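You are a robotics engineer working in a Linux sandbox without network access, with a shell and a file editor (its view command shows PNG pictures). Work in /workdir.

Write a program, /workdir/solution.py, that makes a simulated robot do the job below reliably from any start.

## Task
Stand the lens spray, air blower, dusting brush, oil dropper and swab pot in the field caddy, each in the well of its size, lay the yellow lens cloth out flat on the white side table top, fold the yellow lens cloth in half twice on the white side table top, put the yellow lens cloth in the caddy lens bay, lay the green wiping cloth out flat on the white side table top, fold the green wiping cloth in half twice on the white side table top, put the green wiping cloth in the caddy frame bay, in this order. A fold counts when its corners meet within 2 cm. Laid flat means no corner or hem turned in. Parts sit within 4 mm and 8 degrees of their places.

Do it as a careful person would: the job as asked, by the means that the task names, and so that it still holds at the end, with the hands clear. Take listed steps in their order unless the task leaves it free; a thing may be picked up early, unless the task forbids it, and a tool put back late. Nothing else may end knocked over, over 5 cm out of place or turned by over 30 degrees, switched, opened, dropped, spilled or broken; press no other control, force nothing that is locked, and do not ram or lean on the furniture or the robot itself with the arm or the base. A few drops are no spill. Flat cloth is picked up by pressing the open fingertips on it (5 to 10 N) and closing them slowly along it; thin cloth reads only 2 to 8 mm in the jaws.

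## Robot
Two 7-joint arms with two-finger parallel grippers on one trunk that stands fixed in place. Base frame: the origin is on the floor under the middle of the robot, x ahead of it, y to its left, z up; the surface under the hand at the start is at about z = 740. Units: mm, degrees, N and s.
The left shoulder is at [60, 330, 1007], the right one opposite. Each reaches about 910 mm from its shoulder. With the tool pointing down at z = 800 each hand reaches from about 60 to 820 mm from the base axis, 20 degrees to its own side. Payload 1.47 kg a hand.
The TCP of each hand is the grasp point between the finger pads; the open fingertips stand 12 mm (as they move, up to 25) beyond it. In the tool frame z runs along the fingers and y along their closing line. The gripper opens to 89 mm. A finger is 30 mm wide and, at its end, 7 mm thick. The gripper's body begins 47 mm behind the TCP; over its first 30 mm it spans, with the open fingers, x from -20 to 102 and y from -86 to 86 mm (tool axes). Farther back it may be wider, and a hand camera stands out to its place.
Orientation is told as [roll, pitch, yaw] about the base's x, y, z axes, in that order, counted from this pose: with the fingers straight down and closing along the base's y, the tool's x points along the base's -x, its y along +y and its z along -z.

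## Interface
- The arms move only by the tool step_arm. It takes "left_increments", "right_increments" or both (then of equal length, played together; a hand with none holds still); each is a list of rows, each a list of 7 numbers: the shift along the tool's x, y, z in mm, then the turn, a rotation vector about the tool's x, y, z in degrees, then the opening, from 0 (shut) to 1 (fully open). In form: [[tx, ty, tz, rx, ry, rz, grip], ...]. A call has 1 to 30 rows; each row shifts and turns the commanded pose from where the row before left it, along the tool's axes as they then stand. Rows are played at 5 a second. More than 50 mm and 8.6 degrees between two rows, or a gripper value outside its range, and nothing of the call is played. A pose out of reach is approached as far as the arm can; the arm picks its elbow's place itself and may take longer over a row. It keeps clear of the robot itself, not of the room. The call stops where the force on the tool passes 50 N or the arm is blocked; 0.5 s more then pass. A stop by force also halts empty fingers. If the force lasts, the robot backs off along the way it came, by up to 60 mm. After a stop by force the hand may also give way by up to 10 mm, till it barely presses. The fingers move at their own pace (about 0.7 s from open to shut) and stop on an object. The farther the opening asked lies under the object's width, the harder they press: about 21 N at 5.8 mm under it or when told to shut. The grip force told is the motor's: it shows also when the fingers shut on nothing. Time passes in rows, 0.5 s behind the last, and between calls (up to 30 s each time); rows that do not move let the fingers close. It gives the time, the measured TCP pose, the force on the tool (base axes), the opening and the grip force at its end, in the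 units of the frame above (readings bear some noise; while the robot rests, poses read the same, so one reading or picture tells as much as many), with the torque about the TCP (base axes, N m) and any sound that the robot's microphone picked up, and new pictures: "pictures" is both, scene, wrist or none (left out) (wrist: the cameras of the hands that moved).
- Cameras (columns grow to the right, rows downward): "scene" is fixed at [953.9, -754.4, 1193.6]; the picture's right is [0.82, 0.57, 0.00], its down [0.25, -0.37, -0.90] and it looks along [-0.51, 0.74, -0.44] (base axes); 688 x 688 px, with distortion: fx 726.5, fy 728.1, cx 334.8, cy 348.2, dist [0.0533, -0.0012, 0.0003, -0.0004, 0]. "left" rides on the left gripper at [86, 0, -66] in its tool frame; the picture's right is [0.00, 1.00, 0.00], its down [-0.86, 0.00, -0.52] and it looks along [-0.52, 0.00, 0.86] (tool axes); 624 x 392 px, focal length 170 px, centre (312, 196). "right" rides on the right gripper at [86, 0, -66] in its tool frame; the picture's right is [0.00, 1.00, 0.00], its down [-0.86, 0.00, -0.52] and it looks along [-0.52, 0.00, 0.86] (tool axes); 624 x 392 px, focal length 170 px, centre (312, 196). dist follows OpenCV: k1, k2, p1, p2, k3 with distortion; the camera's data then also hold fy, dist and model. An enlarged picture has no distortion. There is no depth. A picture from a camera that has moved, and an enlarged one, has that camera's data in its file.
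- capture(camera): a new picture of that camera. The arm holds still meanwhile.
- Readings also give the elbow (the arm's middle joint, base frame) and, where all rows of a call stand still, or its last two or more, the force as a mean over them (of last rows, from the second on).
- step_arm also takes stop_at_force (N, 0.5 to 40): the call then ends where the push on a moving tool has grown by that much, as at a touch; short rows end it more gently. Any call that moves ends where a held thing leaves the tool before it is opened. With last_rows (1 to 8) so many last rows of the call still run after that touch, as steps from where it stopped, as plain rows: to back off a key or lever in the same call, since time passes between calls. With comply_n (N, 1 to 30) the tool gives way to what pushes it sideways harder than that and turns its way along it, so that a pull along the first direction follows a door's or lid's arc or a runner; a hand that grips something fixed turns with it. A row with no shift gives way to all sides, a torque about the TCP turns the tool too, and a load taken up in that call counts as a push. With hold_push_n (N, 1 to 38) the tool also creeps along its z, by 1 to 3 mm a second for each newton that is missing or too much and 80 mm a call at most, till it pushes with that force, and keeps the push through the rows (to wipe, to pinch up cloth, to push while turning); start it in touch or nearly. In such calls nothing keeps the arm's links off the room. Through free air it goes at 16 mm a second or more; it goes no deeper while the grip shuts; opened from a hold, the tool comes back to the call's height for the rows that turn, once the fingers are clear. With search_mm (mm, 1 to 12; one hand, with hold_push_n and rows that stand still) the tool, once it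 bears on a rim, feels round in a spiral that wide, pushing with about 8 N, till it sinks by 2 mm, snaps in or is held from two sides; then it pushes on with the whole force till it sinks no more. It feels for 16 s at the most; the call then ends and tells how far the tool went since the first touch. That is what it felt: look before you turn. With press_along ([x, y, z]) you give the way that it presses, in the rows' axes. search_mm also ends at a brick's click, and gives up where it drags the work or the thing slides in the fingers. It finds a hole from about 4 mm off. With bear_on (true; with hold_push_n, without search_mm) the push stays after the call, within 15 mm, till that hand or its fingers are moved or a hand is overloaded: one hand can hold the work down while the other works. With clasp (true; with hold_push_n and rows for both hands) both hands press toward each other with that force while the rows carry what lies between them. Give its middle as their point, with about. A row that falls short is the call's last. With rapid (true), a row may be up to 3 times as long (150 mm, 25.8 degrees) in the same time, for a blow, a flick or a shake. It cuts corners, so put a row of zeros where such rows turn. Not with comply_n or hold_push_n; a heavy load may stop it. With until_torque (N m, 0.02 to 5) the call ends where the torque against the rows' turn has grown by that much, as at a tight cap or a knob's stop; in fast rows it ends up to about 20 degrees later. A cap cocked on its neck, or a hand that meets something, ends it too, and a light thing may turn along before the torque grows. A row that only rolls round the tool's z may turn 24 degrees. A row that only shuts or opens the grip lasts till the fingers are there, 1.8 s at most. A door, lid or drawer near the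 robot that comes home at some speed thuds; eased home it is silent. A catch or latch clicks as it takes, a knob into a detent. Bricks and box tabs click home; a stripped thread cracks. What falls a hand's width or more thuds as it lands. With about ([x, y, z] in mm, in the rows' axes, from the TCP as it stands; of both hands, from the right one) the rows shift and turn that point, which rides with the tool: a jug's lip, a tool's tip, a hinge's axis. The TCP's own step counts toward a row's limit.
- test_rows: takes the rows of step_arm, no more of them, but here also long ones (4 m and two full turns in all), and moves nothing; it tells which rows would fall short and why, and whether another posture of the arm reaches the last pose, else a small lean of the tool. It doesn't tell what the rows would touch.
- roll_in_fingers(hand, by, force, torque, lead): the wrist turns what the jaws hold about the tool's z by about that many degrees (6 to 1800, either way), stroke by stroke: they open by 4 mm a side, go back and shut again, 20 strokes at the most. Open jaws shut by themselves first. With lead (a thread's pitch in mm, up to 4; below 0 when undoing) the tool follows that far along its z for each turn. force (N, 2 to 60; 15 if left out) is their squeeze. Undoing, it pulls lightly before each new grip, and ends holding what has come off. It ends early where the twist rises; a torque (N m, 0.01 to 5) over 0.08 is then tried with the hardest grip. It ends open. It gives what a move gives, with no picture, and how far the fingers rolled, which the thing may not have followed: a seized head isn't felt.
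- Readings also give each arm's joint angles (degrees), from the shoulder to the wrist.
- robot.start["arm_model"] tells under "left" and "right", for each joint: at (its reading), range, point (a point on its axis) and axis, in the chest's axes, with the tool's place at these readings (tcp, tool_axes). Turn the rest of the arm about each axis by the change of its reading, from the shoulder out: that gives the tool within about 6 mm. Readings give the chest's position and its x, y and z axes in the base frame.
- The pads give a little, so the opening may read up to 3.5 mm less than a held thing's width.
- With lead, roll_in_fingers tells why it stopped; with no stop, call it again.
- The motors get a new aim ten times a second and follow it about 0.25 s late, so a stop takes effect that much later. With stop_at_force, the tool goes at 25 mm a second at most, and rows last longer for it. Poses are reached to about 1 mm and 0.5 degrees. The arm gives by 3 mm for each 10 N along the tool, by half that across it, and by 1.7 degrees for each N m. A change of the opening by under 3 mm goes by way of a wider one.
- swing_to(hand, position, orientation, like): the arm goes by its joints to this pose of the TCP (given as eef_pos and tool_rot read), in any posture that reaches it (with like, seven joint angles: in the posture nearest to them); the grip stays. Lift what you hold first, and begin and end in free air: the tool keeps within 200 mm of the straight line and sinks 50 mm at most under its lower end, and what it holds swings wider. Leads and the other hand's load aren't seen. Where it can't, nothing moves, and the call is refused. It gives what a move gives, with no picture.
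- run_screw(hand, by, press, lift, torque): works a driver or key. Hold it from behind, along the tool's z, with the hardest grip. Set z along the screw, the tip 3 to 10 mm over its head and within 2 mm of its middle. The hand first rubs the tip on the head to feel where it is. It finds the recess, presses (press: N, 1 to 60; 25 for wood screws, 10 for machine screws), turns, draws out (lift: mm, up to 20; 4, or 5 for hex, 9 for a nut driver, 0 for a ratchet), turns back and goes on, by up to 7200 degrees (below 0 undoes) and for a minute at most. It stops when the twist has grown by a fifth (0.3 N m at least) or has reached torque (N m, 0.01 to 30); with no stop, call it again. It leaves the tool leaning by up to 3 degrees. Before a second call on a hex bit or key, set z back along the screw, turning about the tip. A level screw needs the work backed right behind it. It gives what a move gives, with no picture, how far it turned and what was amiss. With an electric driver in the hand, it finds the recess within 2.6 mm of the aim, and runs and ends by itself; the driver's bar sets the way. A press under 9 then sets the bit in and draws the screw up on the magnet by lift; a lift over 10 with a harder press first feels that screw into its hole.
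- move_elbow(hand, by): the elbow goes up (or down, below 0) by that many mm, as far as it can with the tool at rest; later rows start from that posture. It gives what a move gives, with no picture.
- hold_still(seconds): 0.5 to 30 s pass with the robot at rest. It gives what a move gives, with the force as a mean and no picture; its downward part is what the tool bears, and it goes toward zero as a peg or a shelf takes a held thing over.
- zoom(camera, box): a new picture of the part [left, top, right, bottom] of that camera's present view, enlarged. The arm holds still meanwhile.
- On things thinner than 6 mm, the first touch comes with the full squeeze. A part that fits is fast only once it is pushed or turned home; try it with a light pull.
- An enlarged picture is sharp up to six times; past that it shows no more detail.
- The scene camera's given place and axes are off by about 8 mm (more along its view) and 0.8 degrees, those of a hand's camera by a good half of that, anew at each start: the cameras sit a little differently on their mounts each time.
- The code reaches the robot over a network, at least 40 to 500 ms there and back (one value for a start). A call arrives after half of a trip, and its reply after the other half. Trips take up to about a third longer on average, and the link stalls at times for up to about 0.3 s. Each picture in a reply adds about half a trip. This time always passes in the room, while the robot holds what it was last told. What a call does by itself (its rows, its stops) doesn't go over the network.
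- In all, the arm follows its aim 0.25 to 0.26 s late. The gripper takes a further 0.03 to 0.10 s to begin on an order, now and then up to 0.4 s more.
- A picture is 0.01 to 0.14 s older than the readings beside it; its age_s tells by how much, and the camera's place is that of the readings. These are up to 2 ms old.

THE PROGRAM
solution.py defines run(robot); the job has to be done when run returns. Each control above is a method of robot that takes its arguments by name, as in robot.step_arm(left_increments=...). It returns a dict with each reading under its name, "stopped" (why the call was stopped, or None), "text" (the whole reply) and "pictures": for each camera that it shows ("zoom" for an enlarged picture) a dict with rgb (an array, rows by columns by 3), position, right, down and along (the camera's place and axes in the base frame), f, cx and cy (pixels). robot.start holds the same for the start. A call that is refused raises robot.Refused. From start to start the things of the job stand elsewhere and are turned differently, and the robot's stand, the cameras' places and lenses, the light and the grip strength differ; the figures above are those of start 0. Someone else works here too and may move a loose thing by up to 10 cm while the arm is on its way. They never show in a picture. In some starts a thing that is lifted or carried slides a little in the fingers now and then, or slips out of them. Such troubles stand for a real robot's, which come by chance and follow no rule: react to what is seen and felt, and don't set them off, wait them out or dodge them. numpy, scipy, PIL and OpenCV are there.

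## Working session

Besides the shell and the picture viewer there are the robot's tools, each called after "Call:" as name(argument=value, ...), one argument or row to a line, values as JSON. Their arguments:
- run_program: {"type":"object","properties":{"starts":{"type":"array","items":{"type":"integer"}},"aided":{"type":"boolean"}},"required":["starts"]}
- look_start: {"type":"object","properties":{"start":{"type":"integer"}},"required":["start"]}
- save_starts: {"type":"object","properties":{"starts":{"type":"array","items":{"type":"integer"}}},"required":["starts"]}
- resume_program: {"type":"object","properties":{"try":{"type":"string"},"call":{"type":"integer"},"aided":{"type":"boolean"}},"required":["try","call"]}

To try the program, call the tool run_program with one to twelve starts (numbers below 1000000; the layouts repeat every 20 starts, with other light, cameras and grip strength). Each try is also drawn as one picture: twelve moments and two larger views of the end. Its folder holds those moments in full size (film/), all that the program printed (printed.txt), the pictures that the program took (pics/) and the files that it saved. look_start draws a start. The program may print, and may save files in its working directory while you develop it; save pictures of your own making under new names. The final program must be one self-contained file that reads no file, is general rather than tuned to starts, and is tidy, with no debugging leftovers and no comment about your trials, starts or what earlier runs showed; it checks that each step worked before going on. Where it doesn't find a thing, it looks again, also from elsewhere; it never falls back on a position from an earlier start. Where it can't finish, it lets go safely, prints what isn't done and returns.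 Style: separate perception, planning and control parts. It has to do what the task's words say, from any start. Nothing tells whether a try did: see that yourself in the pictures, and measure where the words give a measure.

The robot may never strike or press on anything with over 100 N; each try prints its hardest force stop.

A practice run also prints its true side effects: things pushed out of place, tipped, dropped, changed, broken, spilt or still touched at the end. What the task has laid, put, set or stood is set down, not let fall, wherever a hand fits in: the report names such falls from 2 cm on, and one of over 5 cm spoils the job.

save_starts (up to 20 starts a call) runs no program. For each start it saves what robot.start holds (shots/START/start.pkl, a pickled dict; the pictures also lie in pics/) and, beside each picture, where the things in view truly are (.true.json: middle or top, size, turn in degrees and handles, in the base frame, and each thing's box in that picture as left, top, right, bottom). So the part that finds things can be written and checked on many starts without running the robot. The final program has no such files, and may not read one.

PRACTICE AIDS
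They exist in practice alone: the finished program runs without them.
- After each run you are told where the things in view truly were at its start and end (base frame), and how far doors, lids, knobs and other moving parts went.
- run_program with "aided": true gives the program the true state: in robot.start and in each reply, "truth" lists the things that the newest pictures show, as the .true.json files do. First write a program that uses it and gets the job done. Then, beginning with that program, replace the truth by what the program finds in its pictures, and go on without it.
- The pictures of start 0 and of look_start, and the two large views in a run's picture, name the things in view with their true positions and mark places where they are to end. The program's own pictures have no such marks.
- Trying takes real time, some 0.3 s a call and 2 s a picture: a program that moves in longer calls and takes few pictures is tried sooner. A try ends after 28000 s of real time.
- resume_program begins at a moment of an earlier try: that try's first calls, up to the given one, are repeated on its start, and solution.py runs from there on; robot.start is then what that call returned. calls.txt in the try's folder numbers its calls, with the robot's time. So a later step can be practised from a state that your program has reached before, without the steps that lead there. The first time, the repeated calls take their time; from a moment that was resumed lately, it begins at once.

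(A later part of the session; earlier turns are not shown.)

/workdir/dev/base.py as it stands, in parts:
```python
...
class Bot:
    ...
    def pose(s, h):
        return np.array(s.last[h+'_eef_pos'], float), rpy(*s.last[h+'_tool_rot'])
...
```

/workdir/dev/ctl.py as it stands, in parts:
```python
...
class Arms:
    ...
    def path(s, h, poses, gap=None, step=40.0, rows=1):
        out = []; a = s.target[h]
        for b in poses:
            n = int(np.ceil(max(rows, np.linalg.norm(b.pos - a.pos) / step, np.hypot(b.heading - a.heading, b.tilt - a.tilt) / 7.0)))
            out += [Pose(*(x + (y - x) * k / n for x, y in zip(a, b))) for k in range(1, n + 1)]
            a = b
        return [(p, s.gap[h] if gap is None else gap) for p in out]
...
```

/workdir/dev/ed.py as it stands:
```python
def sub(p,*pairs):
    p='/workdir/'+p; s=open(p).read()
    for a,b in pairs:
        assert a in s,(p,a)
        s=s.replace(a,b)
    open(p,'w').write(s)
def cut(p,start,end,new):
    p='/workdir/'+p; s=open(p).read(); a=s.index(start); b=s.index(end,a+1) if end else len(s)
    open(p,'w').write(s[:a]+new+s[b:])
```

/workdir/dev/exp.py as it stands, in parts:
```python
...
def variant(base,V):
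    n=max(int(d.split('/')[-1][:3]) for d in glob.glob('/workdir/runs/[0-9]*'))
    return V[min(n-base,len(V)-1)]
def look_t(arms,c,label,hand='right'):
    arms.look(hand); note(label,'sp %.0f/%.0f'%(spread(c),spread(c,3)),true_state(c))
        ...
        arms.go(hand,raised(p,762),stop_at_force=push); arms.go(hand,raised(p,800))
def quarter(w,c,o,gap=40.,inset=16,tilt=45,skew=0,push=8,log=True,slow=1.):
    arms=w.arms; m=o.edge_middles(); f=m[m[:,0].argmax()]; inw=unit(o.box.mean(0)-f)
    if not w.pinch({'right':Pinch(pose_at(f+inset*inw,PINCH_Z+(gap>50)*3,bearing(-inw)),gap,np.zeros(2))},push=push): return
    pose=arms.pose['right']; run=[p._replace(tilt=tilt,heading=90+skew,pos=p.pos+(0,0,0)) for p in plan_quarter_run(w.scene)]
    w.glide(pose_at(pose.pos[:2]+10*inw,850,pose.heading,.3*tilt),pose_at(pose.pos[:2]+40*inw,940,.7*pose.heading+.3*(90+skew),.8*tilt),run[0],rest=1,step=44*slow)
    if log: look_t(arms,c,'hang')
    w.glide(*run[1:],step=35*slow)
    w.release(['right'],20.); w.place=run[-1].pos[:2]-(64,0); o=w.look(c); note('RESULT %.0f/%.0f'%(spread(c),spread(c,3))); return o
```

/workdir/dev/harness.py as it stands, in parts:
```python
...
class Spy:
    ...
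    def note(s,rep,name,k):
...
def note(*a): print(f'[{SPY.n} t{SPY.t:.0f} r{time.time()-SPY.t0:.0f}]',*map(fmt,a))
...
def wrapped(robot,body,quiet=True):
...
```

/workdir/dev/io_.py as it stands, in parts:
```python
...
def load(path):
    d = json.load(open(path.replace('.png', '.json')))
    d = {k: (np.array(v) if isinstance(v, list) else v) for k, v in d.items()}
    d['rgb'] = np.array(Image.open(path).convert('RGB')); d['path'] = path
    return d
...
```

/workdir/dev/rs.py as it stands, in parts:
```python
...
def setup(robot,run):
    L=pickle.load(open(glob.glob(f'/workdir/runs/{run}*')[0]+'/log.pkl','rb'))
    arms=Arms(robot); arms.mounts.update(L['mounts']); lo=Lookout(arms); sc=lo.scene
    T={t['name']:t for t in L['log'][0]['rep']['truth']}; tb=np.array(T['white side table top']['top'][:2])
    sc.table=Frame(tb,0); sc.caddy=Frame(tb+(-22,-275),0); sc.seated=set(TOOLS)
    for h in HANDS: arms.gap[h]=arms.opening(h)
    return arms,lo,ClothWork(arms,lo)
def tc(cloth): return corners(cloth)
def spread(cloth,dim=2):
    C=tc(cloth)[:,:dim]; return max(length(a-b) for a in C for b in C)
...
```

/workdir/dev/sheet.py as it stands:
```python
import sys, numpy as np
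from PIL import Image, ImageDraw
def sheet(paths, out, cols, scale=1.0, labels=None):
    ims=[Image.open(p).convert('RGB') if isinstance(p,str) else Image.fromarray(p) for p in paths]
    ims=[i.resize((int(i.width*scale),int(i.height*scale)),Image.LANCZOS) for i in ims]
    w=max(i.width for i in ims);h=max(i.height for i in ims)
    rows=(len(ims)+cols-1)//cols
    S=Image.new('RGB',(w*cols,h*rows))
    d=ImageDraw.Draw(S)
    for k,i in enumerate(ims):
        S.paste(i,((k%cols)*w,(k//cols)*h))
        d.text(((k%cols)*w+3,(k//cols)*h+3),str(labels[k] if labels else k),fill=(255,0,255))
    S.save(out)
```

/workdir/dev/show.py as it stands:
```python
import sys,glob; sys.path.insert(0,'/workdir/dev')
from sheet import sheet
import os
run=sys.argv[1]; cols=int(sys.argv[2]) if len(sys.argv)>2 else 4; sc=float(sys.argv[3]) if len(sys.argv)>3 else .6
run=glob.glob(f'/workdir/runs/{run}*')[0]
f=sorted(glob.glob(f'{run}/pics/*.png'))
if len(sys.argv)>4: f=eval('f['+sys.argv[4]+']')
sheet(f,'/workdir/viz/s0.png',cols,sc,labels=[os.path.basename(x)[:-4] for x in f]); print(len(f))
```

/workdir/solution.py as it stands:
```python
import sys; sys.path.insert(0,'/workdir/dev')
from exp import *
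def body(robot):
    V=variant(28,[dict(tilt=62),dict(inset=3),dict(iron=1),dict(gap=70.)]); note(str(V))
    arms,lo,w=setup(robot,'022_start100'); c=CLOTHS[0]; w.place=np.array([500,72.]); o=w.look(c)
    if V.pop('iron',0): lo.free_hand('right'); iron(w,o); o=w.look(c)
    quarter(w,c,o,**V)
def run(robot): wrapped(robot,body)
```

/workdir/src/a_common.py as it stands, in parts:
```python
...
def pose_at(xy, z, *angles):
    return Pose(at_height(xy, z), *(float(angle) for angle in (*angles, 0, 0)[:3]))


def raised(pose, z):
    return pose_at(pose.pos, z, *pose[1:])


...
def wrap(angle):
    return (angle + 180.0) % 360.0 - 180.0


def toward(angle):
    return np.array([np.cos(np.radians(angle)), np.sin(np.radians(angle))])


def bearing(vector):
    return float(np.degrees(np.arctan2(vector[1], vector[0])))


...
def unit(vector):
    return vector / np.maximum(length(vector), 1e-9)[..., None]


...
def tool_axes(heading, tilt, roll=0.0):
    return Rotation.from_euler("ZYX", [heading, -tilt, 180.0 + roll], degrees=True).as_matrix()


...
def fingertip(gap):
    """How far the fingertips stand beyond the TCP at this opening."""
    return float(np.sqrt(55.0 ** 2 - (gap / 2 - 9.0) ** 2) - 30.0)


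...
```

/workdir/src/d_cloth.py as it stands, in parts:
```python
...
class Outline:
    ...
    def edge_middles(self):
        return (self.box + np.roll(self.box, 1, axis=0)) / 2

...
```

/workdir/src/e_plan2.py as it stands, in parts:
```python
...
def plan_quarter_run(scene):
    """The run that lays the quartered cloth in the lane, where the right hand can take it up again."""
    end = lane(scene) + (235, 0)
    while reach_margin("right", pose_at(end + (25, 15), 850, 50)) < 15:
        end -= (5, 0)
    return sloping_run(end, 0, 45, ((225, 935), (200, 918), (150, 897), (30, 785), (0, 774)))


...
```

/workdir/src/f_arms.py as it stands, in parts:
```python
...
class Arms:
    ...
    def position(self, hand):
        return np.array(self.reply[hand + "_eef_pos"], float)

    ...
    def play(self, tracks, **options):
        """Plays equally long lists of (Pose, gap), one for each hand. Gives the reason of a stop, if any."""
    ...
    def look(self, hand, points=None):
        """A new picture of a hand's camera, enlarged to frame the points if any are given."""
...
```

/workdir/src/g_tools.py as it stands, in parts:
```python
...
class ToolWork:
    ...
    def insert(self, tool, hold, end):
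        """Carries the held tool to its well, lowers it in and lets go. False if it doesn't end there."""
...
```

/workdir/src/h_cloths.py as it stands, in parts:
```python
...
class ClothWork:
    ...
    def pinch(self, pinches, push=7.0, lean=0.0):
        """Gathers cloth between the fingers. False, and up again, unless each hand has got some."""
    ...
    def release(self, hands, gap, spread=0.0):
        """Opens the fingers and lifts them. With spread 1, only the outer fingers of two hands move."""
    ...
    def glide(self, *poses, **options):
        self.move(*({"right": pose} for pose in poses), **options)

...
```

```bash
cd /workdir; for r in 028 029 030 031; do grep -E '\{|pinched|hang|RESULT|Error' runs/${r}_start100/printed.txt | cut -c1-200; grep SEEN runs/${r}_start100/printed.txt | tail -n +2 | cut -c1-200; done
```

```text
[0 t240 r0] {'tilt': 62}
[7 t255 r21]   pinched ((2.50 [546.7,77.9,766.3]))
[9 t261 r44] hang sp 29/29 open 0.12 top 929.0 [[362,126,759],[369,122,763],[379,102,761],[353,114,762]]
[15 t276 r69] RESULT 23/23
[15 t276 r69] SEEN yellow 16590 [129.1,141.6] [11.0,6.0,9.1,9.2] open 0.27 top 776.0 [[431,110,742],[436,114,741],[437,91,741],[438,91,744]]
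[0 t240 r0] {'inset': 3}
[7 t255 r22]   pinched ((2.00 [558.5,78.9,766.1]))
[9 t261 r43] hang sp 67/67 open 0.15 top 912.0 [[345,117,748],[364,90,743],[385,63,748],[333,77,753]]
[15 t276 r71] RESULT 67/67
[15 t276 r71] SEEN yellow 18436 [134.8,165.3] [24.3,10.4,18.3,17.5] open 0.3 top 766.0 [[419,114,741],[419,81,741],[430,51,741],[431,48,742]]
[0 t240 r0] {'iron': 1}
[28 t291 r88]   pinched ((2.80 [548.2,117.1,766.2]))
[30 t296 r115] hang sp 70/82 open 0.12 top 928.0 [[348,75,778],[384,123,741],[402,105,741],[344,66,784]]
[36 t308 r145] RESULT 89/89
[24 t275 r56] SEEN yellow 22295 [127.9,180.8] [2.6,0.2,0.0,3.2] open 0.5 top 753.0 [[433,194,741],[447,-49,741],[440,-54,742],[432,195,741]]
[36 t308 r145] SEEN yellow 20373 [131.4,169.1] [2.6,7.0,4.4,3.6] open 0.33 top 759.0 [[466,41,748],[407,92,741],[422,95,741],[473,32,746]]
[0 t240 r0] {'gap': 70.0}
[7 t259 r35]   pinched ((2.90 [546.1,77.4,766.2]))
[9 t264 r61] hang sp 44/44 open 0.11 top 932.0 [[339,95,764],[363,83,763],[376,72,760],[338,81,765]]
[15 t280 r110] RESULT 17/17
[15 t280 r110] SEEN yellow 16346 [130.6,133.7] [9.2,5.3,1.4,6.5] open 0.27 top 763.0 [[444,81,741],[447,75,741],[450,65,741],[444,65,742]]
```

```bash
cd /workdir; sed -i 's/variant(28,.*\]); note/variant(32,[dict(gap=86.),dict(gap=86.,tilt=58),dict(gap=86.,inset=26,tilt=52)]); note/' solution.py; grep -n variant solution.py;  python3 dev/show.py 030 3 0.7 '2:4'
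```

```text
4:    V=variant(32,[dict(gap=86.),dict(gap=86.,tilt=58),dict(gap=86.,inset=26,tilt=52)]); note(str(V))
2
```

View /workdir/viz/s0.png

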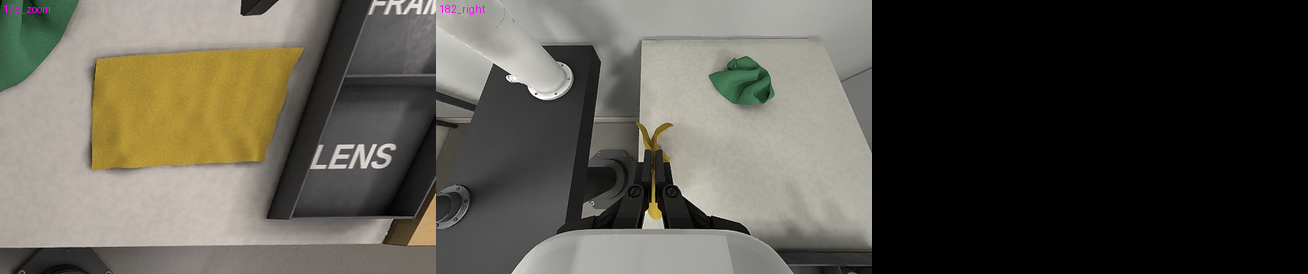

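Call:
resume_program(
  try="022_start100",
  call=119,
  aided=true,
)

```text
start 100: the program ran to its end; ended at 285 s after 15 calls; force stops 0; side effects: none; picture: runs/032_start100/film.png
truly, at the start (base frame, mm): dusting brush middle [456.0, 71.0, 785.0], turned 96.0 degrees; lens spray middle [407.0, -5.0, 790.0], turned -105.0 degrees; oil dropper middle [397.0, 150.0, 772.0], turned -116.0 degrees; air blower middle [592.0, 2.0, 799.0], turned -49.0 degrees; swab pot middle [536.0, 107.0, 780.0], turned -38.0 degrees; yellow lens cloth middle [467.0, 313.0, 755.0], its own corners [[390.0, 346.0, 741.0], [441.0, 320.0, 741.0], [547.0, 216.0, 741.0], [405.0, 313.0, 760.0]], 27% lying open; white side table top top [610.0, 98.0, 740.0], turned -90.0 degrees; caddy lens bay top [444.0, -177.0, 744.0], turned -90.0 degrees; green wiping cloth middle [615.0, 322.0, 757.0], its own corners [[648.0, 371.0, 741.0], [671.0, 303.0, 742.0], [655.0, 305.0, 780.0], [521.0, 347.0, 741.0]], 26% lying open; caddy frame bay top [609.0, -177.0, 744.0], turned -90.0 degrees; field caddy middle [588.0, -177.0, 757.0], turned -90.0 degrees; green key cap middle [383.0, -365.0, 775.0], turned -90.0 degrees; stub aerial middle [545.0, -349.0, 795.0], turned -90.0 degrees; round cell middle [433.0, -415.0, 781.0], turned -90.0 degrees; red key cap middle [383.0, -415.0, 775.0], turned -90.0 degrees; stub aerial middle [545.0, -393.0, 795.0], turned -90.0 degrees
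truly, at the end (base frame, mm): dusting brush middle [717.0, -117.0, 789.0], turned 55.0 degrees; lens spray middle [717.0, -178.0, 793.0], turned -136.0 degrees; oil dropper middle [716.0, -237.0, 776.0], turned -163.0 degrees; air blower middle [781.0, -135.0, 803.0], turned -66.0 degrees; swab pot middle [780.0, -220.0, 784.0], turned -86.0 degrees; yellow lens cloth middle [530.0, 88.0, 744.0], its own corners [[438.0, 113.0, 741.0], [456.0, 93.0, 741.0], [459.0, 82.0, 741.0], [440.0, 82.0, 741.0]], 30% lying open; white side table top top [610.0, 98.0, 740.0], turned -90.0 degrees; caddy lens bay top [444.0, -177.0, 744.0], turned -90.0 degrees; green wiping cloth middle [615.0, 322.0, 757.0], its own corners [[648.0, 371.0, 741.0], [671.0, 303.0, 742.0], [655.0, 305.0, 780.0], [521.0, 347.0, 741.0]], 26% lying open; caddy frame bay top [609.0, -177.0, 744.0], turned -90.0 degrees; green key cap middle [383.0, -365.0, 775.0], turned -90.0 degrees; red key cap middle [383.0, -415.0, 775.0], turned -90.0 degrees; round cell middle [433.0, -415.0, 781.0], turned -90.0 degrees; round cell middle [485.0, -415.0, 781.0], turned -90.0 degrees; menu knob middle [383.0, -467.0, 778.0], turned -90.0 degrees; stub aerial middle [545.0, -349.0, 795.0], turned -90.0 degrees
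5 r50] hang sp 40/41 open 0.11 top 940.0 [[355,104,762],[370,88,773],[383,76,771],[351,81,764]]
[10 t269 r61]   release ((9.60 [583.6,76.2,771.3]))
[13 t280 r86]   untwist [-140.2,54.7,154.6,153.7,-28.9,66.0,31.0]
[15 t285 r89] SEEN yellow 18624 [139.3,148.5] [22.0,4.8,7.4,10.4] open 0.3 top 760.0 [[438,113,741],[456,93,741],[459,82,741],[440,82,741]]
[15 t285 r89] RESULT 37/37
[15 t285 r89] END
```

Call:
resume_program(
  try="022_start100",
  call=119,
  aided=true,
)

```text
start 100: the program ran to its end; ended at 278 s after 15 calls; force stops 0; side effects: none; picture: runs/033_start100/film.png
truly, at the start (base frame, mm): dusting brush middle [456.0, 71.0, 785.0], turned 96.0 degrees; lens spray middle [407.0, -5.0, 790.0], turned -105.0 degrees; oil dropper middle [397.0, 150.0, 772.0], turned -116.0 degrees; air blower middle [592.0, 2.0, 799.0], turned -49.0 degrees; swab pot middle [536.0, 107.0, 780.0], turned -38.0 degrees; yellow lens cloth middle [467.0, 313.0, 755.0], its own corners [[390.0, 346.0, 741.0], [441.0, 320.0, 741.0], [547.0, 216.0, 741.0], [405.0, 313.0, 760.0]], 27% lying open; white side table top top [610.0, 98.0, 740.0], turned -90.0 degrees; caddy lens bay top [444.0, -177.0, 744.0], turned -90.0 degrees; green wiping cloth middle [615.0, 322.0, 757.0], its own corners [[648.0, 371.0, 741.0], [671.0, 303.0, 742.0], [655.0, 305.0, 780.0], [521.0, 347.0, 741.0]], 26% lying open; caddy frame bay top [609.0, -177.0, 744.0], turned -90.0 degrees; field caddy middle [588.0, -177.0, 757.0], turned -90.0 degrees; green key cap middle [383.0, -365.0, 775.0], turned -90.0 degrees; stub aerial middle [545.0, -349.0, 795.0], turned -90.0 degrees; round cell middle [433.0, -415.0, 781.0], turned -90.0 degrees; red key cap middle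 [383.0, -415.0, 775.0], turned -90.0 degrees; stub aerial middle [545.0, -393.0, 795.0], turned -90.0 degrees
truly, at the end (base frame, mm): dusting brush middle [717.0, -117.0, 789.0], turned 55.0 degrees; lens spray middle [717.0, -178.0, 793.0], turned -136.0 degrees; oil dropper middle [716.0, -237.0, 776.0], turned -163.0 degrees; air blower middle [781.0, -135.0, 803.0], turned -66.0 degrees; swab pot middle [780.0, -220.0, 784.0], turned -86.0 degrees; yellow lens cloth middle [532.0, 94.0, 745.0], its own corners [[436.0, 124.0, 741.0], [456.0, 109.0, 741.0], [462.0, 84.0, 741.0], [449.0, 106.0, 743.0]], 29% lying open; white side table top top [610.0, 98.0, 740.0], turned -90.0 degrees; caddy lens bay top [444.0, -177.0, 744.0], turned -90.0 degrees; green wiping cloth middle [615.0, 322.0, 757.0], its own corners [[648.0, 371.0, 741.0], [671.0, 303.0, 742.0], [655.0, 305.0, 780.0], [521.0, 347.0, 741.0]], 26% lying open; caddy frame bay top [609.0, -177.0, 744.0], turned -90.0 degrees; green key cap middle [383.0, -365.0, 775.0], turned -90.0 degrees; red key cap middle [383.0, -415.0, 775.0], turned -90.0 degrees; round cell middle [433.0, -415.0, 781.0], turned -90.0 degrees; round cell middle [485.0, -415.0, 781.0], turned -90.0 degrees; menu knob middle [383.0, -467.0, 778.0], turned -90.0 degrees; stub aerial middle [545.0, -349.0, 795.0], turned -90.0 degrees
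 hang sp 40/43 open 0.11 top 941.0 [[358,115,759],[372,108,776],[385,85,774],[365,102,772]]
[10 t267 r56]   release ((7.40 [582.1,76.4,769.1]))
[13 t274 r69]   untwist [-56.9,-29.1,43.1,129.4,-153.0,-60.1,153.8]
[15 t278 r73] SEEN yellow 17736 [128.8,157.0] [1.7,9.6,7.4,21.0] open 0.29 top 771.0 [[436,124,741],[456,109,741],[462,84,741],[449,106,743]]
[15 t278 r73] RESULT 48/48
[15 t278 r73] END
```

Call:
resume_program(
  try="022_start100",
  call=119,
  aided=true,
)

```text
start 100: the program ran to its end; ended at 280 s after 15 calls; force stops 0; side effects: none; picture: runs/034_start100/film.png
truly, at the start (base frame, mm): dusting brush middle [456.0, 71.0, 785.0], turned 96.0 degrees; lens spray middle [407.0, -5.0, 790.0], turned -105.0 degrees; oil dropper middle [397.0, 150.0, 772.0], turned -116.0 degrees; air blower middle [592.0, 2.0, 799.0], turned -49.0 degrees; swab pot middle [536.0, 107.0, 780.0], turned -38.0 degrees; yellow lens cloth middle [467.0, 313.0, 755.0], its own corners [[390.0, 346.0, 741.0], [441.0, 320.0, 741.0], [547.0, 216.0, 741.0], [405.0, 313.0, 760.0]], 27% lying open; white side table top top [610.0, 98.0, 740.0], turned -90.0 degrees; caddy lens bay top [444.0, -177.0, 744.0], turned -90.0 degrees; green wiping cloth middle [615.0, 322.0, 757.0], its own corners [[648.0, 371.0, 741.0], [671.0, 303.0, 742.0], [655.0, 305.0, 780.0], [521.0, 347.0, 741.0]], 26% lying open; caddy frame bay top [609.0, -177.0, 744.0], turned -90.0 degrees; field caddy middle [588.0, -177.0, 757.0], turned -90.0 degrees; green key cap middle [383.0, -365.0, 775.0], turned -90.0 degrees; stub aerial middle [545.0, -349.0, 795.0], turned -90.0 degrees; round cell middle [433.0, -415.0, 781.0], turned -90.0 degrees; red key cap middle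 [383.0, -415.0, 775.0], turned -90.0 degrees; stub aerial middle [545.0, -393.0, 795.0], turned -90.0 degrees
truly, at the end (base frame, mm): dusting brush middle [717.0, -117.0, 789.0], turned 55.0 degrees; lens spray middle [717.0, -178.0, 793.0], turned -136.0 degrees; oil dropper middle [716.0, -237.0, 776.0], turned -163.0 degrees; air blower middle [781.0, -135.0, 803.0], turned -66.0 degrees; swab pot middle [780.0, -220.0, 784.0], turned -86.0 degrees; yellow lens cloth middle [547.0, 93.0, 751.0], its own corners [[452.0, 105.0, 741.0], [493.0, 113.0, 741.0], [573.0, 101.0, 741.0], [451.0, 76.0, 741.0]], 26% lying open; white side table top top [610.0, 98.0, 740.0], turned -90.0 degrees; caddy lens bay top [444.0, -177.0, 744.0], turned -90.0 degrees; green wiping cloth middle [615.0, 322.0, 757.0], its own corners [[648.0, 371.0, 741.0], [671.0, 303.0, 742.0], [655.0, 305.0, 780.0], [521.0, 347.0, 741.0]], 26% lying open; caddy frame bay top [609.0, -177.0, 744.0], turned -90.0 degrees; green key cap middle [383.0, -365.0, 775.0], turned -90.0 degrees; red key cap middle [383.0, -415.0, 775.0], turned -90.0 degrees; round cell middle [433.0, -415.0, 781.0], turned -90.0 degrees; round cell middle [485.0, -415.0, 781.0], turned -90.0 degrees; menu knob middle [383.0, -467.0, 778.0], turned -90.0 degrees; stub aerial middle [545.0, -349.0, 795.0], turned -90.0 degrees
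ng sp 40/42 open 0.11 top 951.0 [[356,117,772],[379,105,788],[386,91,786],[353,98,775]]
[10 t267 r57]   release ((3.20 [582.7,75.5,771.1]))
[13 t274 r68]   untwist [-22.5,-19.7,22.0,128.0,-170.9,-55.3,175.0]
[15 t280 r73] SEEN yellow 16439 [133.5,141.3] [16.9,19.6,13.5,9.6] open 0.26 top 786.0 [[452,105,741],[493,113,741],[573,101,741],[451,76,741]]
[15 t280 r73] RESULT 125/125
[15 t280 r73] END
```

```bash
cd /workdir; for r in 032 033 034; do grep -E '\{|pinched|hang|Error' runs/${r}_start100/printed.txt | cut -c1-200; done
```

```text
[0 t240 r0] {'gap': 86.0}
[7 t260 r31]   pinched ((9.90 [546.2,78.1,766.5]))
[9 t265 r50] hang sp 40/41 open 0.11 top 940.0 [[355,104,762],[370,88,773],[383,76,771],[351,81,764]]
[0 t240 r0] {'gap': 86.0, 'tilt': 58}
[7 t258 r25]   pinched ((9.90 [546.3,77.6,766.6]))
[9 t263 r45] hang sp 40/43 open 0.11 top 941.0 [[358,115,759],[372,108,776],[385,85,774],[365,102,772]]
[0 t240 r0] {'gap': 86.0, 'inset': 26, 'tilt': 52}
[7 t258 r27]   pinched ((9.70 [536.3,77.4,766.5]))
[9 t263 r46] hang sp 40/42 open 0.11 top 951.0 [[356,117,772],[379,105,788],[386,91,786],[353,98,775]]
```

```bash
cd /workdir; grep -v '^\s*$' runs/030_start100/printed.txt | sed -n 3,8p | cut -c1-220; python3 - <<'E'
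import pickle
L=pickle.load(open('/workdir/runs/030_start100/log.pkl','rb'))['log']
for e in L[20:25]: print(e['n'],e['name'],e['rep'].get('left_eef_pos'),e['rep'].get('right_eef_pos'),(e['rep'].get('stopped') or '')[:100])
E
python3 - <<'E'
import sys; sys.path.insert(0,'/workdir/dev')
from ed import *
sub('dev/exp.py',("log=True,slow=1.):","log=True,slow=1.,early=0):"),
("    w.glide(pose_at(pose.pos[:2]+10*inw","""    if early: w.glide(*[pose_at(pose.pos[:2]+d*inw,768+h,pose.heading,min(t,early)) for d,h,t in ((0,15,12),(8,45,32),(30,85,55),(55,125,70),(65,172,70))],run[0],rest=1)
    else: w.glide(pose_at(pose.pos[:2]+10*inw"""))
E
sed -i 's/variant(32,.*\]); note/variant(35,[dict(gap=40.,early=70,tilt=52),dict(gap=62.,early=70,tilt=52),dict(gap=62.,early=50,tilt=50,inset=21)]); note/' solution.py
```

```text
  [22] > right hand out of reach, approached as far as the arm can: row 4 (row 4: the arm is stretched; short by 22.0 mm and 0.0 degrees)
[22 t274 r54]   untwist [44.6,67.2,9.5,21.6,-8.8,91.3,-44.6]
[24 t275 r56] SEEN yellow 22295 [127.9,180.8] [2.6,0.2,0.0,3.2] open 0.5 top 753.0 [[433,194,741],[447,-49,741],[440,-54,742],[432,195,741]]
[28 t291 r88]   pinched ((2.80 [548.2,117.1,766.2]))
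  [30] > taken
[30 t296 r115] hang sp 70/82 open 0.12 top 928.0 [[348,75,778],[384,123,741],[402,105,741],[344,66,784]]
20 step_arm [312.5, 360.6, 1099.6] [547.8, 182.2, 766.1] 
21 step_arm [312.8, 360.7, 1099.5] [544.7, 181.8, 795.3] 
22 step_arm [311.5, 360.4, 1100.4] [547.7, 183.0, 912.0] 
23 swing_to [311.5, 360.5, 1100.4] [547.7, 182.4, 911.3] 
24 zoom None None 
```

Call:
resume_program(
  try="022_start100",
  call=119,
  aided=true,
)

```text
start 100: the program ran to its end; ended at 284 s after 16 calls; force stops 0; side effects: none; picture: runs/035_start100/film.png
truly, at the start (base frame, mm): dusting brush middle [456.0, 71.0, 785.0], turned 96.0 degrees; lens spray middle [407.0, -5.0, 790.0], turned -105.0 degrees; oil dropper middle [397.0, 150.0, 772.0], turned -116.0 degrees; air blower middle [592.0, 2.0, 799.0], turned -49.0 degrees; swab pot middle [536.0, 107.0, 780.0], turned -38.0 degrees; yellow lens cloth middle [467.0, 313.0, 755.0], its own corners [[390.0, 346.0, 741.0], [441.0, 320.0, 741.0], [547.0, 216.0, 741.0], [405.0, 313.0, 760.0]], 27% lying open; white side table top top [610.0, 98.0, 740.0], turned -90.0 degrees; caddy lens bay top [444.0, -177.0, 744.0], turned -90.0 degrees; green wiping cloth middle [615.0, 322.0, 757.0], its own corners [[648.0, 371.0, 741.0], [671.0, 303.0, 742.0], [655.0, 305.0, 780.0], [521.0, 347.0, 741.0]], 26% lying open; caddy frame bay top [609.0, -177.0, 744.0], turned -90.0 degrees; field caddy middle [588.0, -177.0, 757.0], turned -90.0 degrees; green key cap middle [383.0, -365.0, 775.0], turned -90.0 degrees; stub aerial middle [545.0, -349.0, 795.0], turned -90.0 degrees; round cell middle [433.0, -415.0, 781.0], turned -90.0 degrees; red key cap middle [383.0, -415.0, 775.0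], turned -90.0 degrees; stub aerial middle [545.0, -393.0, 795.0], turned -90.0 degrees
truly, at the end (base frame, mm): dusting brush middle [717.0, -117.0, 789.0], turned 55.0 degrees; lens spray middle [717.0, -178.0, 793.0], turned -136.0 degrees; oil dropper middle [716.0, -237.0, 776.0], turned -163.0 degrees; air blower middle [781.0, -135.0, 803.0], turned -66.0 degrees; swab pot middle [780.0, -220.0, 784.0], turned -86.0 degrees; yellow lens cloth middle [515.0, 90.0, 746.0], its own corners [[419.0, 87.0, 741.0], [440.0, 77.0, 741.0], [444.0, 67.0, 741.0], [443.0, 48.0, 741.0]], 29% lying open; white side table top top [610.0, 98.0, 740.0], turned -90.0 degrees; caddy lens bay top [444.0, -177.0, 744.0], turned -90.0 degrees; green wiping cloth middle [615.0, 322.0, 757.0], its own corners [[648.0, 371.0, 741.0], [671.0, 303.0, 742.0], [655.0, 305.0, 780.0], [521.0, 347.0, 741.0]], 26% lying open; caddy frame bay top [609.0, -177.0, 744.0], turned -90.0 degrees; green key cap middle [383.0, -365.0, 775.0], turned -90.0 degrees; red key cap middle [383.0, -415.0, 775.0], turned -90.0 degrees; round cell middle [433.0, -415.0, 781.0], turned -90.0 degrees; round cell middle [485.0, -415.0, 781.0], turned -90.0 degrees; menu knob middle [383.0, -467.0, 778.0], turned -90.0 degrees; stub aerial middle [545.0, -349.0, 795.0], turned -90.0 degrees
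51] hang sp 70/70 open 0.13 top 925.0 [[325,112,759],[376,90,759],[387,80,759],[325,96,764]]
[11 t267 r60]   release ((1.80 [584.3,75.7,772.1]))
[14 t279 r78]   untwist [97.8,47.6,-129.4,133.1,-133.5,-73.3,130.3]
[16 t284 r81] SEEN yellow 18046 [141.3,155.5] [21.0,4.5,13.6,18.9] open 0.29 top 761.0 [[419,87,741],[440,77,741],[444,67,741],[443,48,741]]
[16 t284 r81] RESULT 46/46
[16 t284 r81] END
```

Call:
resume_program(
  try="022_start100",
  call=119,
  aided=true,
)

```text
start 100: the program ran to its end; ended at 283 s after 16 calls; force stops 0; side effects: none; picture: runs/036_start100/film.png
truly, at the start (base frame, mm): dusting brush middle [456.0, 71.0, 785.0], turned 96.0 degrees; lens spray middle [407.0, -5.0, 790.0], turned -105.0 degrees; oil dropper middle [397.0, 150.0, 772.0], turned -116.0 degrees; air blower middle [592.0, 2.0, 799.0], turned -49.0 degrees; swab pot middle [536.0, 107.0, 780.0], turned -38.0 degrees; yellow lens cloth middle [467.0, 313.0, 755.0], its own corners [[390.0, 346.0, 741.0], [441.0, 320.0, 741.0], [547.0, 216.0, 741.0], [405.0, 313.0, 760.0]], 27% lying open; white side table top top [610.0, 98.0, 740.0], turned -90.0 degrees; caddy lens bay top [444.0, -177.0, 744.0], turned -90.0 degrees; green wiping cloth middle [615.0, 322.0, 757.0], its own corners [[648.0, 371.0, 741.0], [671.0, 303.0, 742.0], [655.0, 305.0, 780.0], [521.0, 347.0, 741.0]], 26% lying open; caddy frame bay top [609.0, -177.0, 744.0], turned -90.0 degrees; field caddy middle [588.0, -177.0, 757.0], turned -90.0 degrees; green key cap middle [383.0, -365.0, 775.0], turned -90.0 degrees; stub aerial middle [545.0, -349.0, 795.0], turned -90.0 degrees; round cell middle [433.0, -415.0, 781.0], turned -90.0 degrees; red key cap middle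 [383.0, -415.0, 775.0], turned -90.0 degrees; stub aerial middle [545.0, -393.0, 795.0], turned -90.0 degrees
truly, at the end (base frame, mm): dusting brush middle [717.0, -117.0, 789.0], turned 55.0 degrees; lens spray middle [717.0, -178.0, 793.0], turned -136.0 degrees; oil dropper middle [716.0, -237.0, 776.0], turned -163.0 degrees; air blower middle [781.0, -135.0, 803.0], turned -66.0 degrees; swab pot middle [780.0, -220.0, 784.0], turned -86.0 degrees; yellow lens cloth middle [532.0, 84.0, 746.0], its own corners [[445.0, 70.0, 742.0], [454.0, 74.0, 741.0], [455.0, 73.0, 741.0], [453.0, 52.0, 742.0]], 27% lying open; white side table top top [610.0, 98.0, 740.0], turned -90.0 degrees; caddy lens bay top [444.0, -177.0, 744.0], turned -90.0 degrees; green wiping cloth middle [615.0, 322.0, 757.0], its own corners [[648.0, 371.0, 741.0], [671.0, 303.0, 742.0], [655.0, 305.0, 780.0], [521.0, 347.0, 741.0]], 26% lying open; caddy frame bay top [609.0, -177.0, 744.0], turned -90.0 degrees; green key cap middle [383.0, -365.0, 775.0], turned -90.0 degrees; red key cap middle [383.0, -415.0, 775.0], turned -90.0 degrees; round cell middle [433.0, -415.0, 781.0], turned -90.0 degrees; round cell middle [485.0, -415.0, 781.0], turned -90.0 degrees; menu knob middle [383.0, -467.0, 778.0], turned -90.0 degrees; stub aerial middle [545.0, -349.0, 795.0], turned -90.0 degrees
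ang sp 40/41 open 0.11 top 933.0 [[335,100,771],[366,97,769],[374,94,764],[334,92,771]]
[11 t271 r83]   release ((3.10 [584.4,76.4,773.0]))
[14 t278 r96]   untwist [100.6,44.6,-129.8,132.3,-135.9,-71.2,133.0]
[16 t283 r100] SEEN yellow 16731 [131.5,140.0] [10.0,10.0,15.2,10.7] open 0.27 top 772.0 [[445,70,742],[454,74,741],[455,73,741],[453,52,742]]
[16 t283 r100] RESULT 22/22
[16 t283 r100] END
```

Call:
resume_program(
  try="022_start100",
  call=119,
  aided=true,
)

```text
start 100: the program ran to its end; ended at 281 s after 16 calls; force stops 0; side effects: none; picture: runs/037_start100/film.png
truly, at the start (base frame, mm): dusting brush middle [456.0, 71.0, 785.0], turned 96.0 degrees; lens spray middle [407.0, -5.0, 790.0], turned -105.0 degrees; oil dropper middle [397.0, 150.0, 772.0], turned -116.0 degrees; air blower middle [592.0, 2.0, 799.0], turned -49.0 degrees; swab pot middle [536.0, 107.0, 780.0], turned -38.0 degrees; yellow lens cloth middle [467.0, 313.0, 755.0], its own corners [[390.0, 346.0, 741.0], [441.0, 320.0, 741.0], [547.0, 216.0, 741.0], [405.0, 313.0, 760.0]], 27% lying open; white side table top top [610.0, 98.0, 740.0], turned -90.0 degrees; caddy lens bay top [444.0, -177.0, 744.0], turned -90.0 degrees; green wiping cloth middle [615.0, 322.0, 757.0], its own corners [[648.0, 371.0, 741.0], [671.0, 303.0, 742.0], [655.0, 305.0, 780.0], [521.0, 347.0, 741.0]], 26% lying open; caddy frame bay top [609.0, -177.0, 744.0], turned -90.0 degrees; field caddy middle [588.0, -177.0, 757.0], turned -90.0 degrees; green key cap middle [383.0, -365.0, 775.0], turned -90.0 degrees; stub aerial middle [545.0, -349.0, 795.0], turned -90.0 degrees; round cell middle [433.0, -415.0, 781.0], turned -90.0 degrees; red key cap middle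 [383.0, -415.0, 775.0], turned -90.0 degrees; stub aerial middle [545.0, -393.0, 795.0], turned -90.0 degrees
truly, at the end (base frame, mm): dusting brush middle [717.0, -117.0, 789.0], turned 55.0 degrees; lens spray middle [717.0, -178.0, 793.0], turned -136.0 degrees; oil dropper middle [716.0, -237.0, 776.0], turned -163.0 degrees; air blower middle [781.0, -135.0, 803.0], turned -66.0 degrees; swab pot middle [780.0, -220.0, 784.0], turned -86.0 degrees; yellow lens cloth middle [535.0, 91.0, 747.0], its own corners [[446.0, 91.0, 742.0], [477.0, 86.0, 740.0], [492.0, 112.0, 741.0], [451.0, 68.0, 743.0]], 27% lying open; white side table top top [610.0, 98.0, 740.0], turned -90.0 degrees; caddy lens bay top [444.0, -177.0, 744.0], turned -90.0 degrees; green wiping cloth middle [615.0, 322.0, 757.0], its own corners [[648.0, 371.0, 741.0], [671.0, 303.0, 742.0], [655.0, 305.0, 780.0], [521.0, 347.0, 741.0]], 26% lying open; caddy frame bay top [609.0, -177.0, 744.0], turned -90.0 degrees; green key cap middle [383.0, -365.0, 775.0], turned -90.0 degrees; red key cap middle [383.0, -415.0, 775.0], turned -90.0 degrees; round cell middle [433.0, -415.0, 781.0], turned -90.0 degrees; round cell middle [485.0, -415.0, 781.0], turned -90.0 degrees; menu knob middle [383.0, -467.0, 778.0], turned -90.0 degrees; stub aerial middle [545.0, -349.0, 795.0], turned -90.0 degrees
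] hang sp 45/46 open 0.12 top 938.0 [[339,100,775],[367,97,773],[380,94,768],[335,94,775]]
[11 t269 r77]   release ((3.10 [584.1,76.3,771.9]))
[14 t276 r90]   untwist [101.8,43.9,-130.0,132.4,-136.6,-70.3,133.8]
[16 t281 r94] SEEN yellow 16796 [135.8,137.1] [15.5,6.7,13.8,11.2] open 0.27 top 774.0 [[446,91,742],[477,86,740],[492,112,741],[451,68,743]]
[16 t281 r94] RESULT 60/60
[16 t281 r94] END
```

```bash
cd /workdir; for r in 035 036 037; do grep -E '\{|pinched|hang|Error|STOP' runs/${r}_start100/printed.txt | cut -c1-200; done
```

```text
[0 t240 r0] {'gap': 40.0, 'early': 70, 'tilt': 52}
[7 t255 r21]   pinched ((1.80 [546.7,78.0,766.3]))
[10 t264 r51] hang sp 70/70 open 0.13 top 925.0 [[325,112,759],[376,90,759],[387,80,759],[325,96,764]]
[0 t240 r0] {'gap': 62.0, 'early': 70, 'tilt': 52}
[7 t259 r31]   pinched ((3.10 [546.0,78.0,766.2]))
[10 t268 r69] hang sp 40/41 open 0.11 top 933.0 [[335,100,771],[366,97,769],[374,94,764],[334,92,771]]
[0 t240 r0] {'gap': 62.0, 'early': 50, 'tilt': 50, 'inset': 21}
[7 t257 r26]   pinched ((3.10 [541.1,77.5,766.2]))
[10 t266 r62] hang sp 45/46 open 0.12 top 938.0 [[339,100,775],[367,97,773],[380,94,768],[335,94,775]]
```

```bash
cd /workdir; cat >> dev/exp.py <<'E'
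def leaned(pose,way,ang):
    """fingers trail behind a hand that moves along way"""
    R=Rotation.from_rotvec(np.radians(ang)*np.r_[toward(way+90),0]).as_matrix()@tool_axes(*pose[1:])
    h,d,r=Rotation.from_matrix(R).as_euler('ZYX',degrees=True)
    return Pose(pose.pos,pose.heading+wrap(h-pose.heading),-d,wrap(r-180))
def quarter2(w,c,o,gap=62.,inset=16,tilt=52,early=70,lean=0,st=((265,935),(235,905),(140,865),(30,788),(0,774)),head=90):
    arms=w.arms; m=o.edge_middles(); f=m[m[:,0].argmax()]; inw=unit(o.box.mean(0)-f)
    if not w.pinch({'right':Pinch(pose_at(f+inset*inw,PINCH_Z+2,bearing(-inw)),gap,np.zeros(2))},push=8): return
    pose=arms.pose['right']; end=plan_quarter_run(w.scene)[-1].pos[:2]+(25,0)
    run=[leaned(pose_at(end-(b,0),z+lean*.3*(z<780),head,tilt),0,lean*k) for (b,z),k in zip(st,(0,.2,.6,1,1))]
    w.glide(*[pose_at(pose.pos[:2]+d*inw,768+h,pose.heading,min(t,early)) for d,h,t in ((0,15,12),(8,45,32),(30,85,55),(55,125,70),(65,172,70))],run[0],rest=1)
    look_t(arms,c,'hang'); w.glide(*run[1:],step=35)
    w.release(['right'],20.); w.place=end-(64,0); o=w.look(c); note('RESULT %.0f/%.0f'%(spread(c),spread(c,3))); return o
def jog(w,c,o,depth=20,to=24,gap=80.):
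    arms=w.arms; i=o.box[:,0].argmin(); u=unit(o.box[i-2]-o.box[i]); tip=tc(c)[:,:2].mean(0); P=tip+(depth-15)*u
    p=pose_at(P,800,bearing(u)); arms.go('right',raised(p,900),p,gap=gap); arms.go('right',raised(p,750),stop_at_force=2)
    z0=arms.position('right')[2]+fingertip(0)-fingertip(gap)-fingertip(0)+1.0
    arms.play({'right':[(raised(p,z0+fingertip(g)),g) for g in [*np.linspace(gap,to,8),to,to,*np.linspace(to,gap,4)]]})
    arms.go('right',raised(p,850)); o=w.look(c); note('JOG %.0f/%.0f'%(spread(c),spread(c,3))); return o
E
cat > solution.py <<'E'
import sys; sys.path.insert(0,'/workdir/dev')
from exp import *
def body(robot):
    V=variant(38,[{},dict(lean=45),dict(tilt=38)]); note(str(V))
    arms,lo,w=setup(robot,'022_start100'); c=CLOTHS[0]; w.place=np.array([500,72.]); o=w.look(c)
    o=quarter2(w,c,o,**V); jog(w,c,o)
def run(robot): wrapped(robot,body,quiet=True)
E
```

```text
(no output)
```

Call:
resume_program(
  try="022_start100",
  call=119,
  aided=true,
)

```text
start 100: the program ran to its end; ended at 290 s after 25 calls; force stops 0; side effects: none; picture: runs/038_start100/film.png
truly, at the start (base frame, mm): dusting brush middle [456.0, 71.0, 785.0], turned 96.0 degrees; lens spray middle [407.0, -5.0, 790.0], turned -105.0 degrees; oil dropper middle [397.0, 150.0, 772.0], turned -116.0 degrees; air blower middle [592.0, 2.0, 799.0], turned -49.0 degrees; swab pot middle [536.0, 107.0, 780.0], turned -38.0 degrees; yellow lens cloth middle [467.0, 313.0, 755.0], its own corners [[390.0, 346.0, 741.0], [441.0, 320.0, 741.0], [547.0, 216.0, 741.0], [405.0, 313.0, 760.0]], 27% lying open; white side table top top [610.0, 98.0, 740.0], turned -90.0 degrees; caddy lens bay top [444.0, -177.0, 744.0], turned -90.0 degrees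; green wiping cloth middle [615.0, 322.0, 757.0], its own corners [[648.0, 371.0, 741.0], [671.0, 303.0, 742.0], [655.0, 305.0, 780.0], [521.0, 347.0, 741.0]], 26% lying open; caddy frame bay top [609.0, -177.0, 744.0], turned -90.0 degrees; field caddy middle [588.0, -177.0, 757.0], turned -90.0 degrees; green key cap middle [383.0, -365.0, 775.0], turned -90.0 degrees; stub aerial middle [545.0, -349.0, 795.0], turned -90.0 degrees; round cell middle [433.0, -415.0, 781.0], turned -90.0 degrees; red key cap middle [383.0, -415.0, 775.0], turned -90.0 degrees; stub aerial middle [545.0, -393.0, 795.0], turned -90.0 degrees
truly, at the end (base frame, mm): dusting brush middle [717.0, -117.0, 789.0], turned 55.0 degrees; lens spray middle [717.0, -178.0, 793.0], turned -136.0 degrees; oil dropper middle [716.0, -237.0, 776.0], turned -163.0 degrees; air blower middle [781.0, -135.0, 803.0], turned -66.0 degrees; swab pot middle [780.0, -220.0, 784.0], turned -86.0 degrees; yellow lens cloth middle [546.0, 90.0, 744.0], its own corners [[460.0, 93.0, 741.0], [464.0, 97.0, 741.0], [464.0, 90.0, 741.0], [464.0, 80.0, 741.0]], 27% lying open; white side table top top [610.0, 98.0, 740.0], turned -90.0 degrees; caddy lens bay top [444.0, -177.0, 744.0], turned -90.0 degrees; green wiping cloth middle [615.0, 322.0, 757.0], its own corners [[648.0, 371.0, 741.0], [671.0, 303.0, 742.0], [655.0, 305.0, 780.0], [521.0, 347.0, 741.0]], 26% lying open; caddy frame bay top [609.0, -177.0, 744.0], turned -90.0 degrees; field caddy middle [588.0, -177.0, 757.0], turned -90.0 degrees; stub aerial middle [545.0, -349.0, 795.0], turned -90.0 degrees; green key cap middle [383.0, -365.0, 775.0], turned -90.0 degrees; stub aerial middle [545.0, -393.0, 795.0], turned -90.0 degrees; round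 cell middle [433.0, -415.0, 781.0], turned -90.0 degrees; round cell middle [485.0, -415.0, 781.0], turned -90.0 degrees
 the arm would meet the other arm; short by 36.0 mm and 1.0 degrees)
  [24] > right hand out of reach, approached as far as the arm can: row 1 (row 1: the arm would meet the other arm; short by 12.0 mm and 0.0 degrees)
[25 t290 r93] SEEN yellow 16731 [130.8,132.9] [8.4,6.0,2.5,5.0] open 0.27 top 759.0 [[460,93,741],[464,97,741],[464,90,741],[464,80,741]]
[25 t290 r93] JOG 17/17
[25 t290 r93] END
```

Call:
resume_program(
  try="022_start100",
  call=119,
  aided=true,
)

```text
start 100: the program ran to its end; ended at 293 s after 24 calls; force stops 0; side effects: none; picture: runs/039_start100/film.png
truly, at the start (base frame, mm): dusting brush middle [456.0, 71.0, 785.0], turned 96.0 degrees; lens spray middle [407.0, -5.0, 790.0], turned -105.0 degrees; oil dropper middle [397.0, 150.0, 772.0], turned -116.0 degrees; air blower middle [592.0, 2.0, 799.0], turned -49.0 degrees; swab pot middle [536.0, 107.0, 780.0], turned -38.0 degrees; yellow lens cloth middle [467.0, 313.0, 755.0], its own corners [[390.0, 346.0, 741.0], [441.0, 320.0, 741.0], [547.0, 216.0, 741.0], [405.0, 313.0, 760.0]], 27% lying open; white side table top top [610.0, 98.0, 740.0], turned -90.0 degrees; caddy lens bay top [444.0, -177.0, 744.0], turned -90.0 degrees; green wiping cloth middle [615.0, 322.0, 757.0], its own corners [[648.0, 371.0, 741.0], [671.0, 303.0, 742.0], [655.0, 305.0, 780.0], [521.0, 347.0, 741.0]], 26% lying open; caddy frame bay top [609.0, -177.0, 744.0], turned -90.0 degrees; field caddy middle [588.0, -177.0, 757.0], turned -90.0 degrees; green key cap middle [383.0, -365.0, 775.0], turned -90.0 degrees; stub aerial middle [545.0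, -349.0, 795.0], turned -90.0 degrees; round cell middle [433.0, -415.0, 781.0], turned -90.0 degrees; red key cap middle [383.0, -415.0, 775.0], turned -90.0 degrees; stub aerial middle [545.0, -393.0, 795.0], turned -90.0 degrees
truly, at the end (base frame, mm): dusting brush middle [717.0, -117.0, 789.0], turned 55.0 degrees; lens spray middle [717.0, -178.0, 793.0], turned -136.0 degrees; oil dropper middle [716.0, -237.0, 776.0], turned -163.0 degrees; air blower middle [781.0, -135.0, 803.0], turned -66.0 degrees; swab pot middle [780.0, -220.0, 784.0], turned -86.0 degrees; yellow lens cloth middle [475.0, 88.0, 744.0], its own corners [[393.0, 117.0, 741.0], [398.0, 104.0, 741.0], [397.0, 97.0, 741.0], [392.0, 93.0, 742.0]], 28% lying open; white side table top top [610.0, 98.0, 740.0], turned -90.0 degrees; caddy lens bay top [444.0, -177.0, 744.0], turned -90.0 degrees; green wiping cloth middle [615.0, 322.0, 757.0], its own corners [[648.0, 371.0, 741.0], [671.0, 303.0, 742.0], [655.0, 305.0, 780.0], [521.0, 347.0, 741.0]], 26% lying open; caddy frame bay top [609.0, -177.0, 744.0], turned -90.0 degrees; green key cap middle [383.0, -365.0, 775.0], turned -90.0 degrees; red key cap middle [383.0, -415.0, 775.0], turned -90.0 degrees; round cell middle [433.0, -415.0, 781.0], turned -90.0 degrees; round cell middle [485.0, -415.0, 781.0], turned -90.0 degrees; stub aerial middle [545.0, -349.0, 795.0], turned -90.0 degrees; menu knob middle [383.0, -467.0, 778.0], turned -90.0 degrees
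e arm would meet the other arm; short by 47.0 mm and 6.0 degrees)
  [22] > right hand out of reach, approached as far as the arm can: row 1 (row 1: the arm would meet the other arm; short by 43.0 mm and 2.0 degrees)
[24 t293 r96] SEEN yellow 17171 [133.5,138.6] [16.8,7.1,0.0,8.5] open 0.28 top 757.0 [[393,117,741],[398,104,741],[397,97,741],[392,93,742]]
[24 t293 r96] JOG 24/24
[24 t293 r96] END
```

Call:
resume_program(
  try="022_start100",
  call=119,
  aided=true,
)

```text
start 100: the program ran to its end; ended at 289 s after 25 calls; force stops 0; side effects: none; picture: runs/040_start100/film.png
truly, at the start (base frame, mm): dusting brush middle [456.0, 71.0, 785.0], turned 96.0 degrees; lens spray middle [407.0, -5.0, 790.0], turned -105.0 degrees; oil dropper middle [397.0, 150.0, 772.0], turned -116.0 degrees; air blower middle [592.0, 2.0, 799.0], turned -49.0 degrees; swab pot middle [536.0, 107.0, 780.0], turned -38.0 degrees; yellow lens cloth middle [467.0, 313.0, 755.0], its own corners [[390.0, 346.0, 741.0], [441.0, 320.0, 741.0], [547.0, 216.0, 741.0], [405.0, 313.0, 760.0]], 27% lying open; white side table top top [610.0, 98.0, 740.0], turned -90.0 degrees; caddy lens bay top [444.0, -177.0, 744.0], turned -90.0 degrees; green wiping cloth middle [615.0, 322.0, 757.0], its own corners [[648.0, 371.0, 741.0], [671.0, 303.0, 742.0], [655.0, 305.0, 780.0], [521.0, 347.0, 741.0]], 26% lying open; caddy frame bay top [609.0, -177.0, 744.0], turned -90.0 degrees; field caddy middle [588.0, -177.0, 757.0], turned -90.0 degrees; green key cap middle [383.0, -365.0, 775.0], turned -90.0 degrees; stub aerial middle [545.0, -349.0, 795.0], turned -90.0 degrees; round cell middle [433.0, -415.0, 781.0], turned -90.0 degrees; red key cap middle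 [383.0, -415.0, 775.0], turned -90.0 degrees; stub aerial middle [545.0, -393.0, 795.0], turned -90.0 degrees
truly, at the end (base frame, mm): dusting brush middle [717.0, -117.0, 789.0], turned 55.0 degrees; lens spray middle [717.0, -178.0, 793.0], turned -136.0 degrees; oil dropper middle [716.0, -237.0, 776.0], turned -163.0 degrees; air blower middle [781.0, -135.0, 803.0], turned -66.0 degrees; swab pot middle [780.0, -220.0, 784.0], turned -86.0 degrees; yellow lens cloth middle [534.0, 73.0, 744.0], its own corners [[450.0, 65.0, 741.0], [461.0, 45.0, 744.0], [458.0, 43.0, 741.0], [451.0, 55.0, 743.0]], 27% lying open; white side table top top [610.0, 98.0, 740.0], turned -90.0 degrees; caddy lens bay top [444.0, -177.0, 744.0], turned -90.0 degrees; green wiping cloth middle [615.0, 322.0, 757.0], its own corners [[648.0, 371.0, 741.0], [671.0, 303.0, 742.0], [655.0, 305.0, 780.0], [521.0, 347.0, 741.0]], 26% lying open; caddy frame bay top [609.0, -177.0, 744.0], turned -90.0 degrees; field caddy middle [588.0, -177.0, 757.0], turned -90.0 degrees; stub aerial middle [545.0, -349.0, 795.0], turned -90.0 degrees; green key cap middle [383.0, -365.0, 775.0], turned -90.0 degrees; stub aerial middle [545.0, -393.0, 795.0], turned -90.0 degrees; round cell middle [433.0, -415.0, 781.0], turned -90.0 degrees; round cell middle [485.0, -415.0, 781.0], turned -90.0 degrees
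 the arm would meet the other arm; short by 30.0 mm and 1.0 degrees)
  [24] > right hand out of reach, approached as far as the arm can: row 1 (row 1: the arm would meet the other arm; short by 19.0 mm and 0.0 degrees)
[25 t288 r89] SEEN yellow 16658 [130.3,133.7] [9.5,0.0,2.2,3.5] open 0.27 top 757.0 [[450,65,741],[461,45,744],[458,43,741],[451,55,743]]
[25 t288 r89] JOG 23/23
[25 t288 r89] END
```

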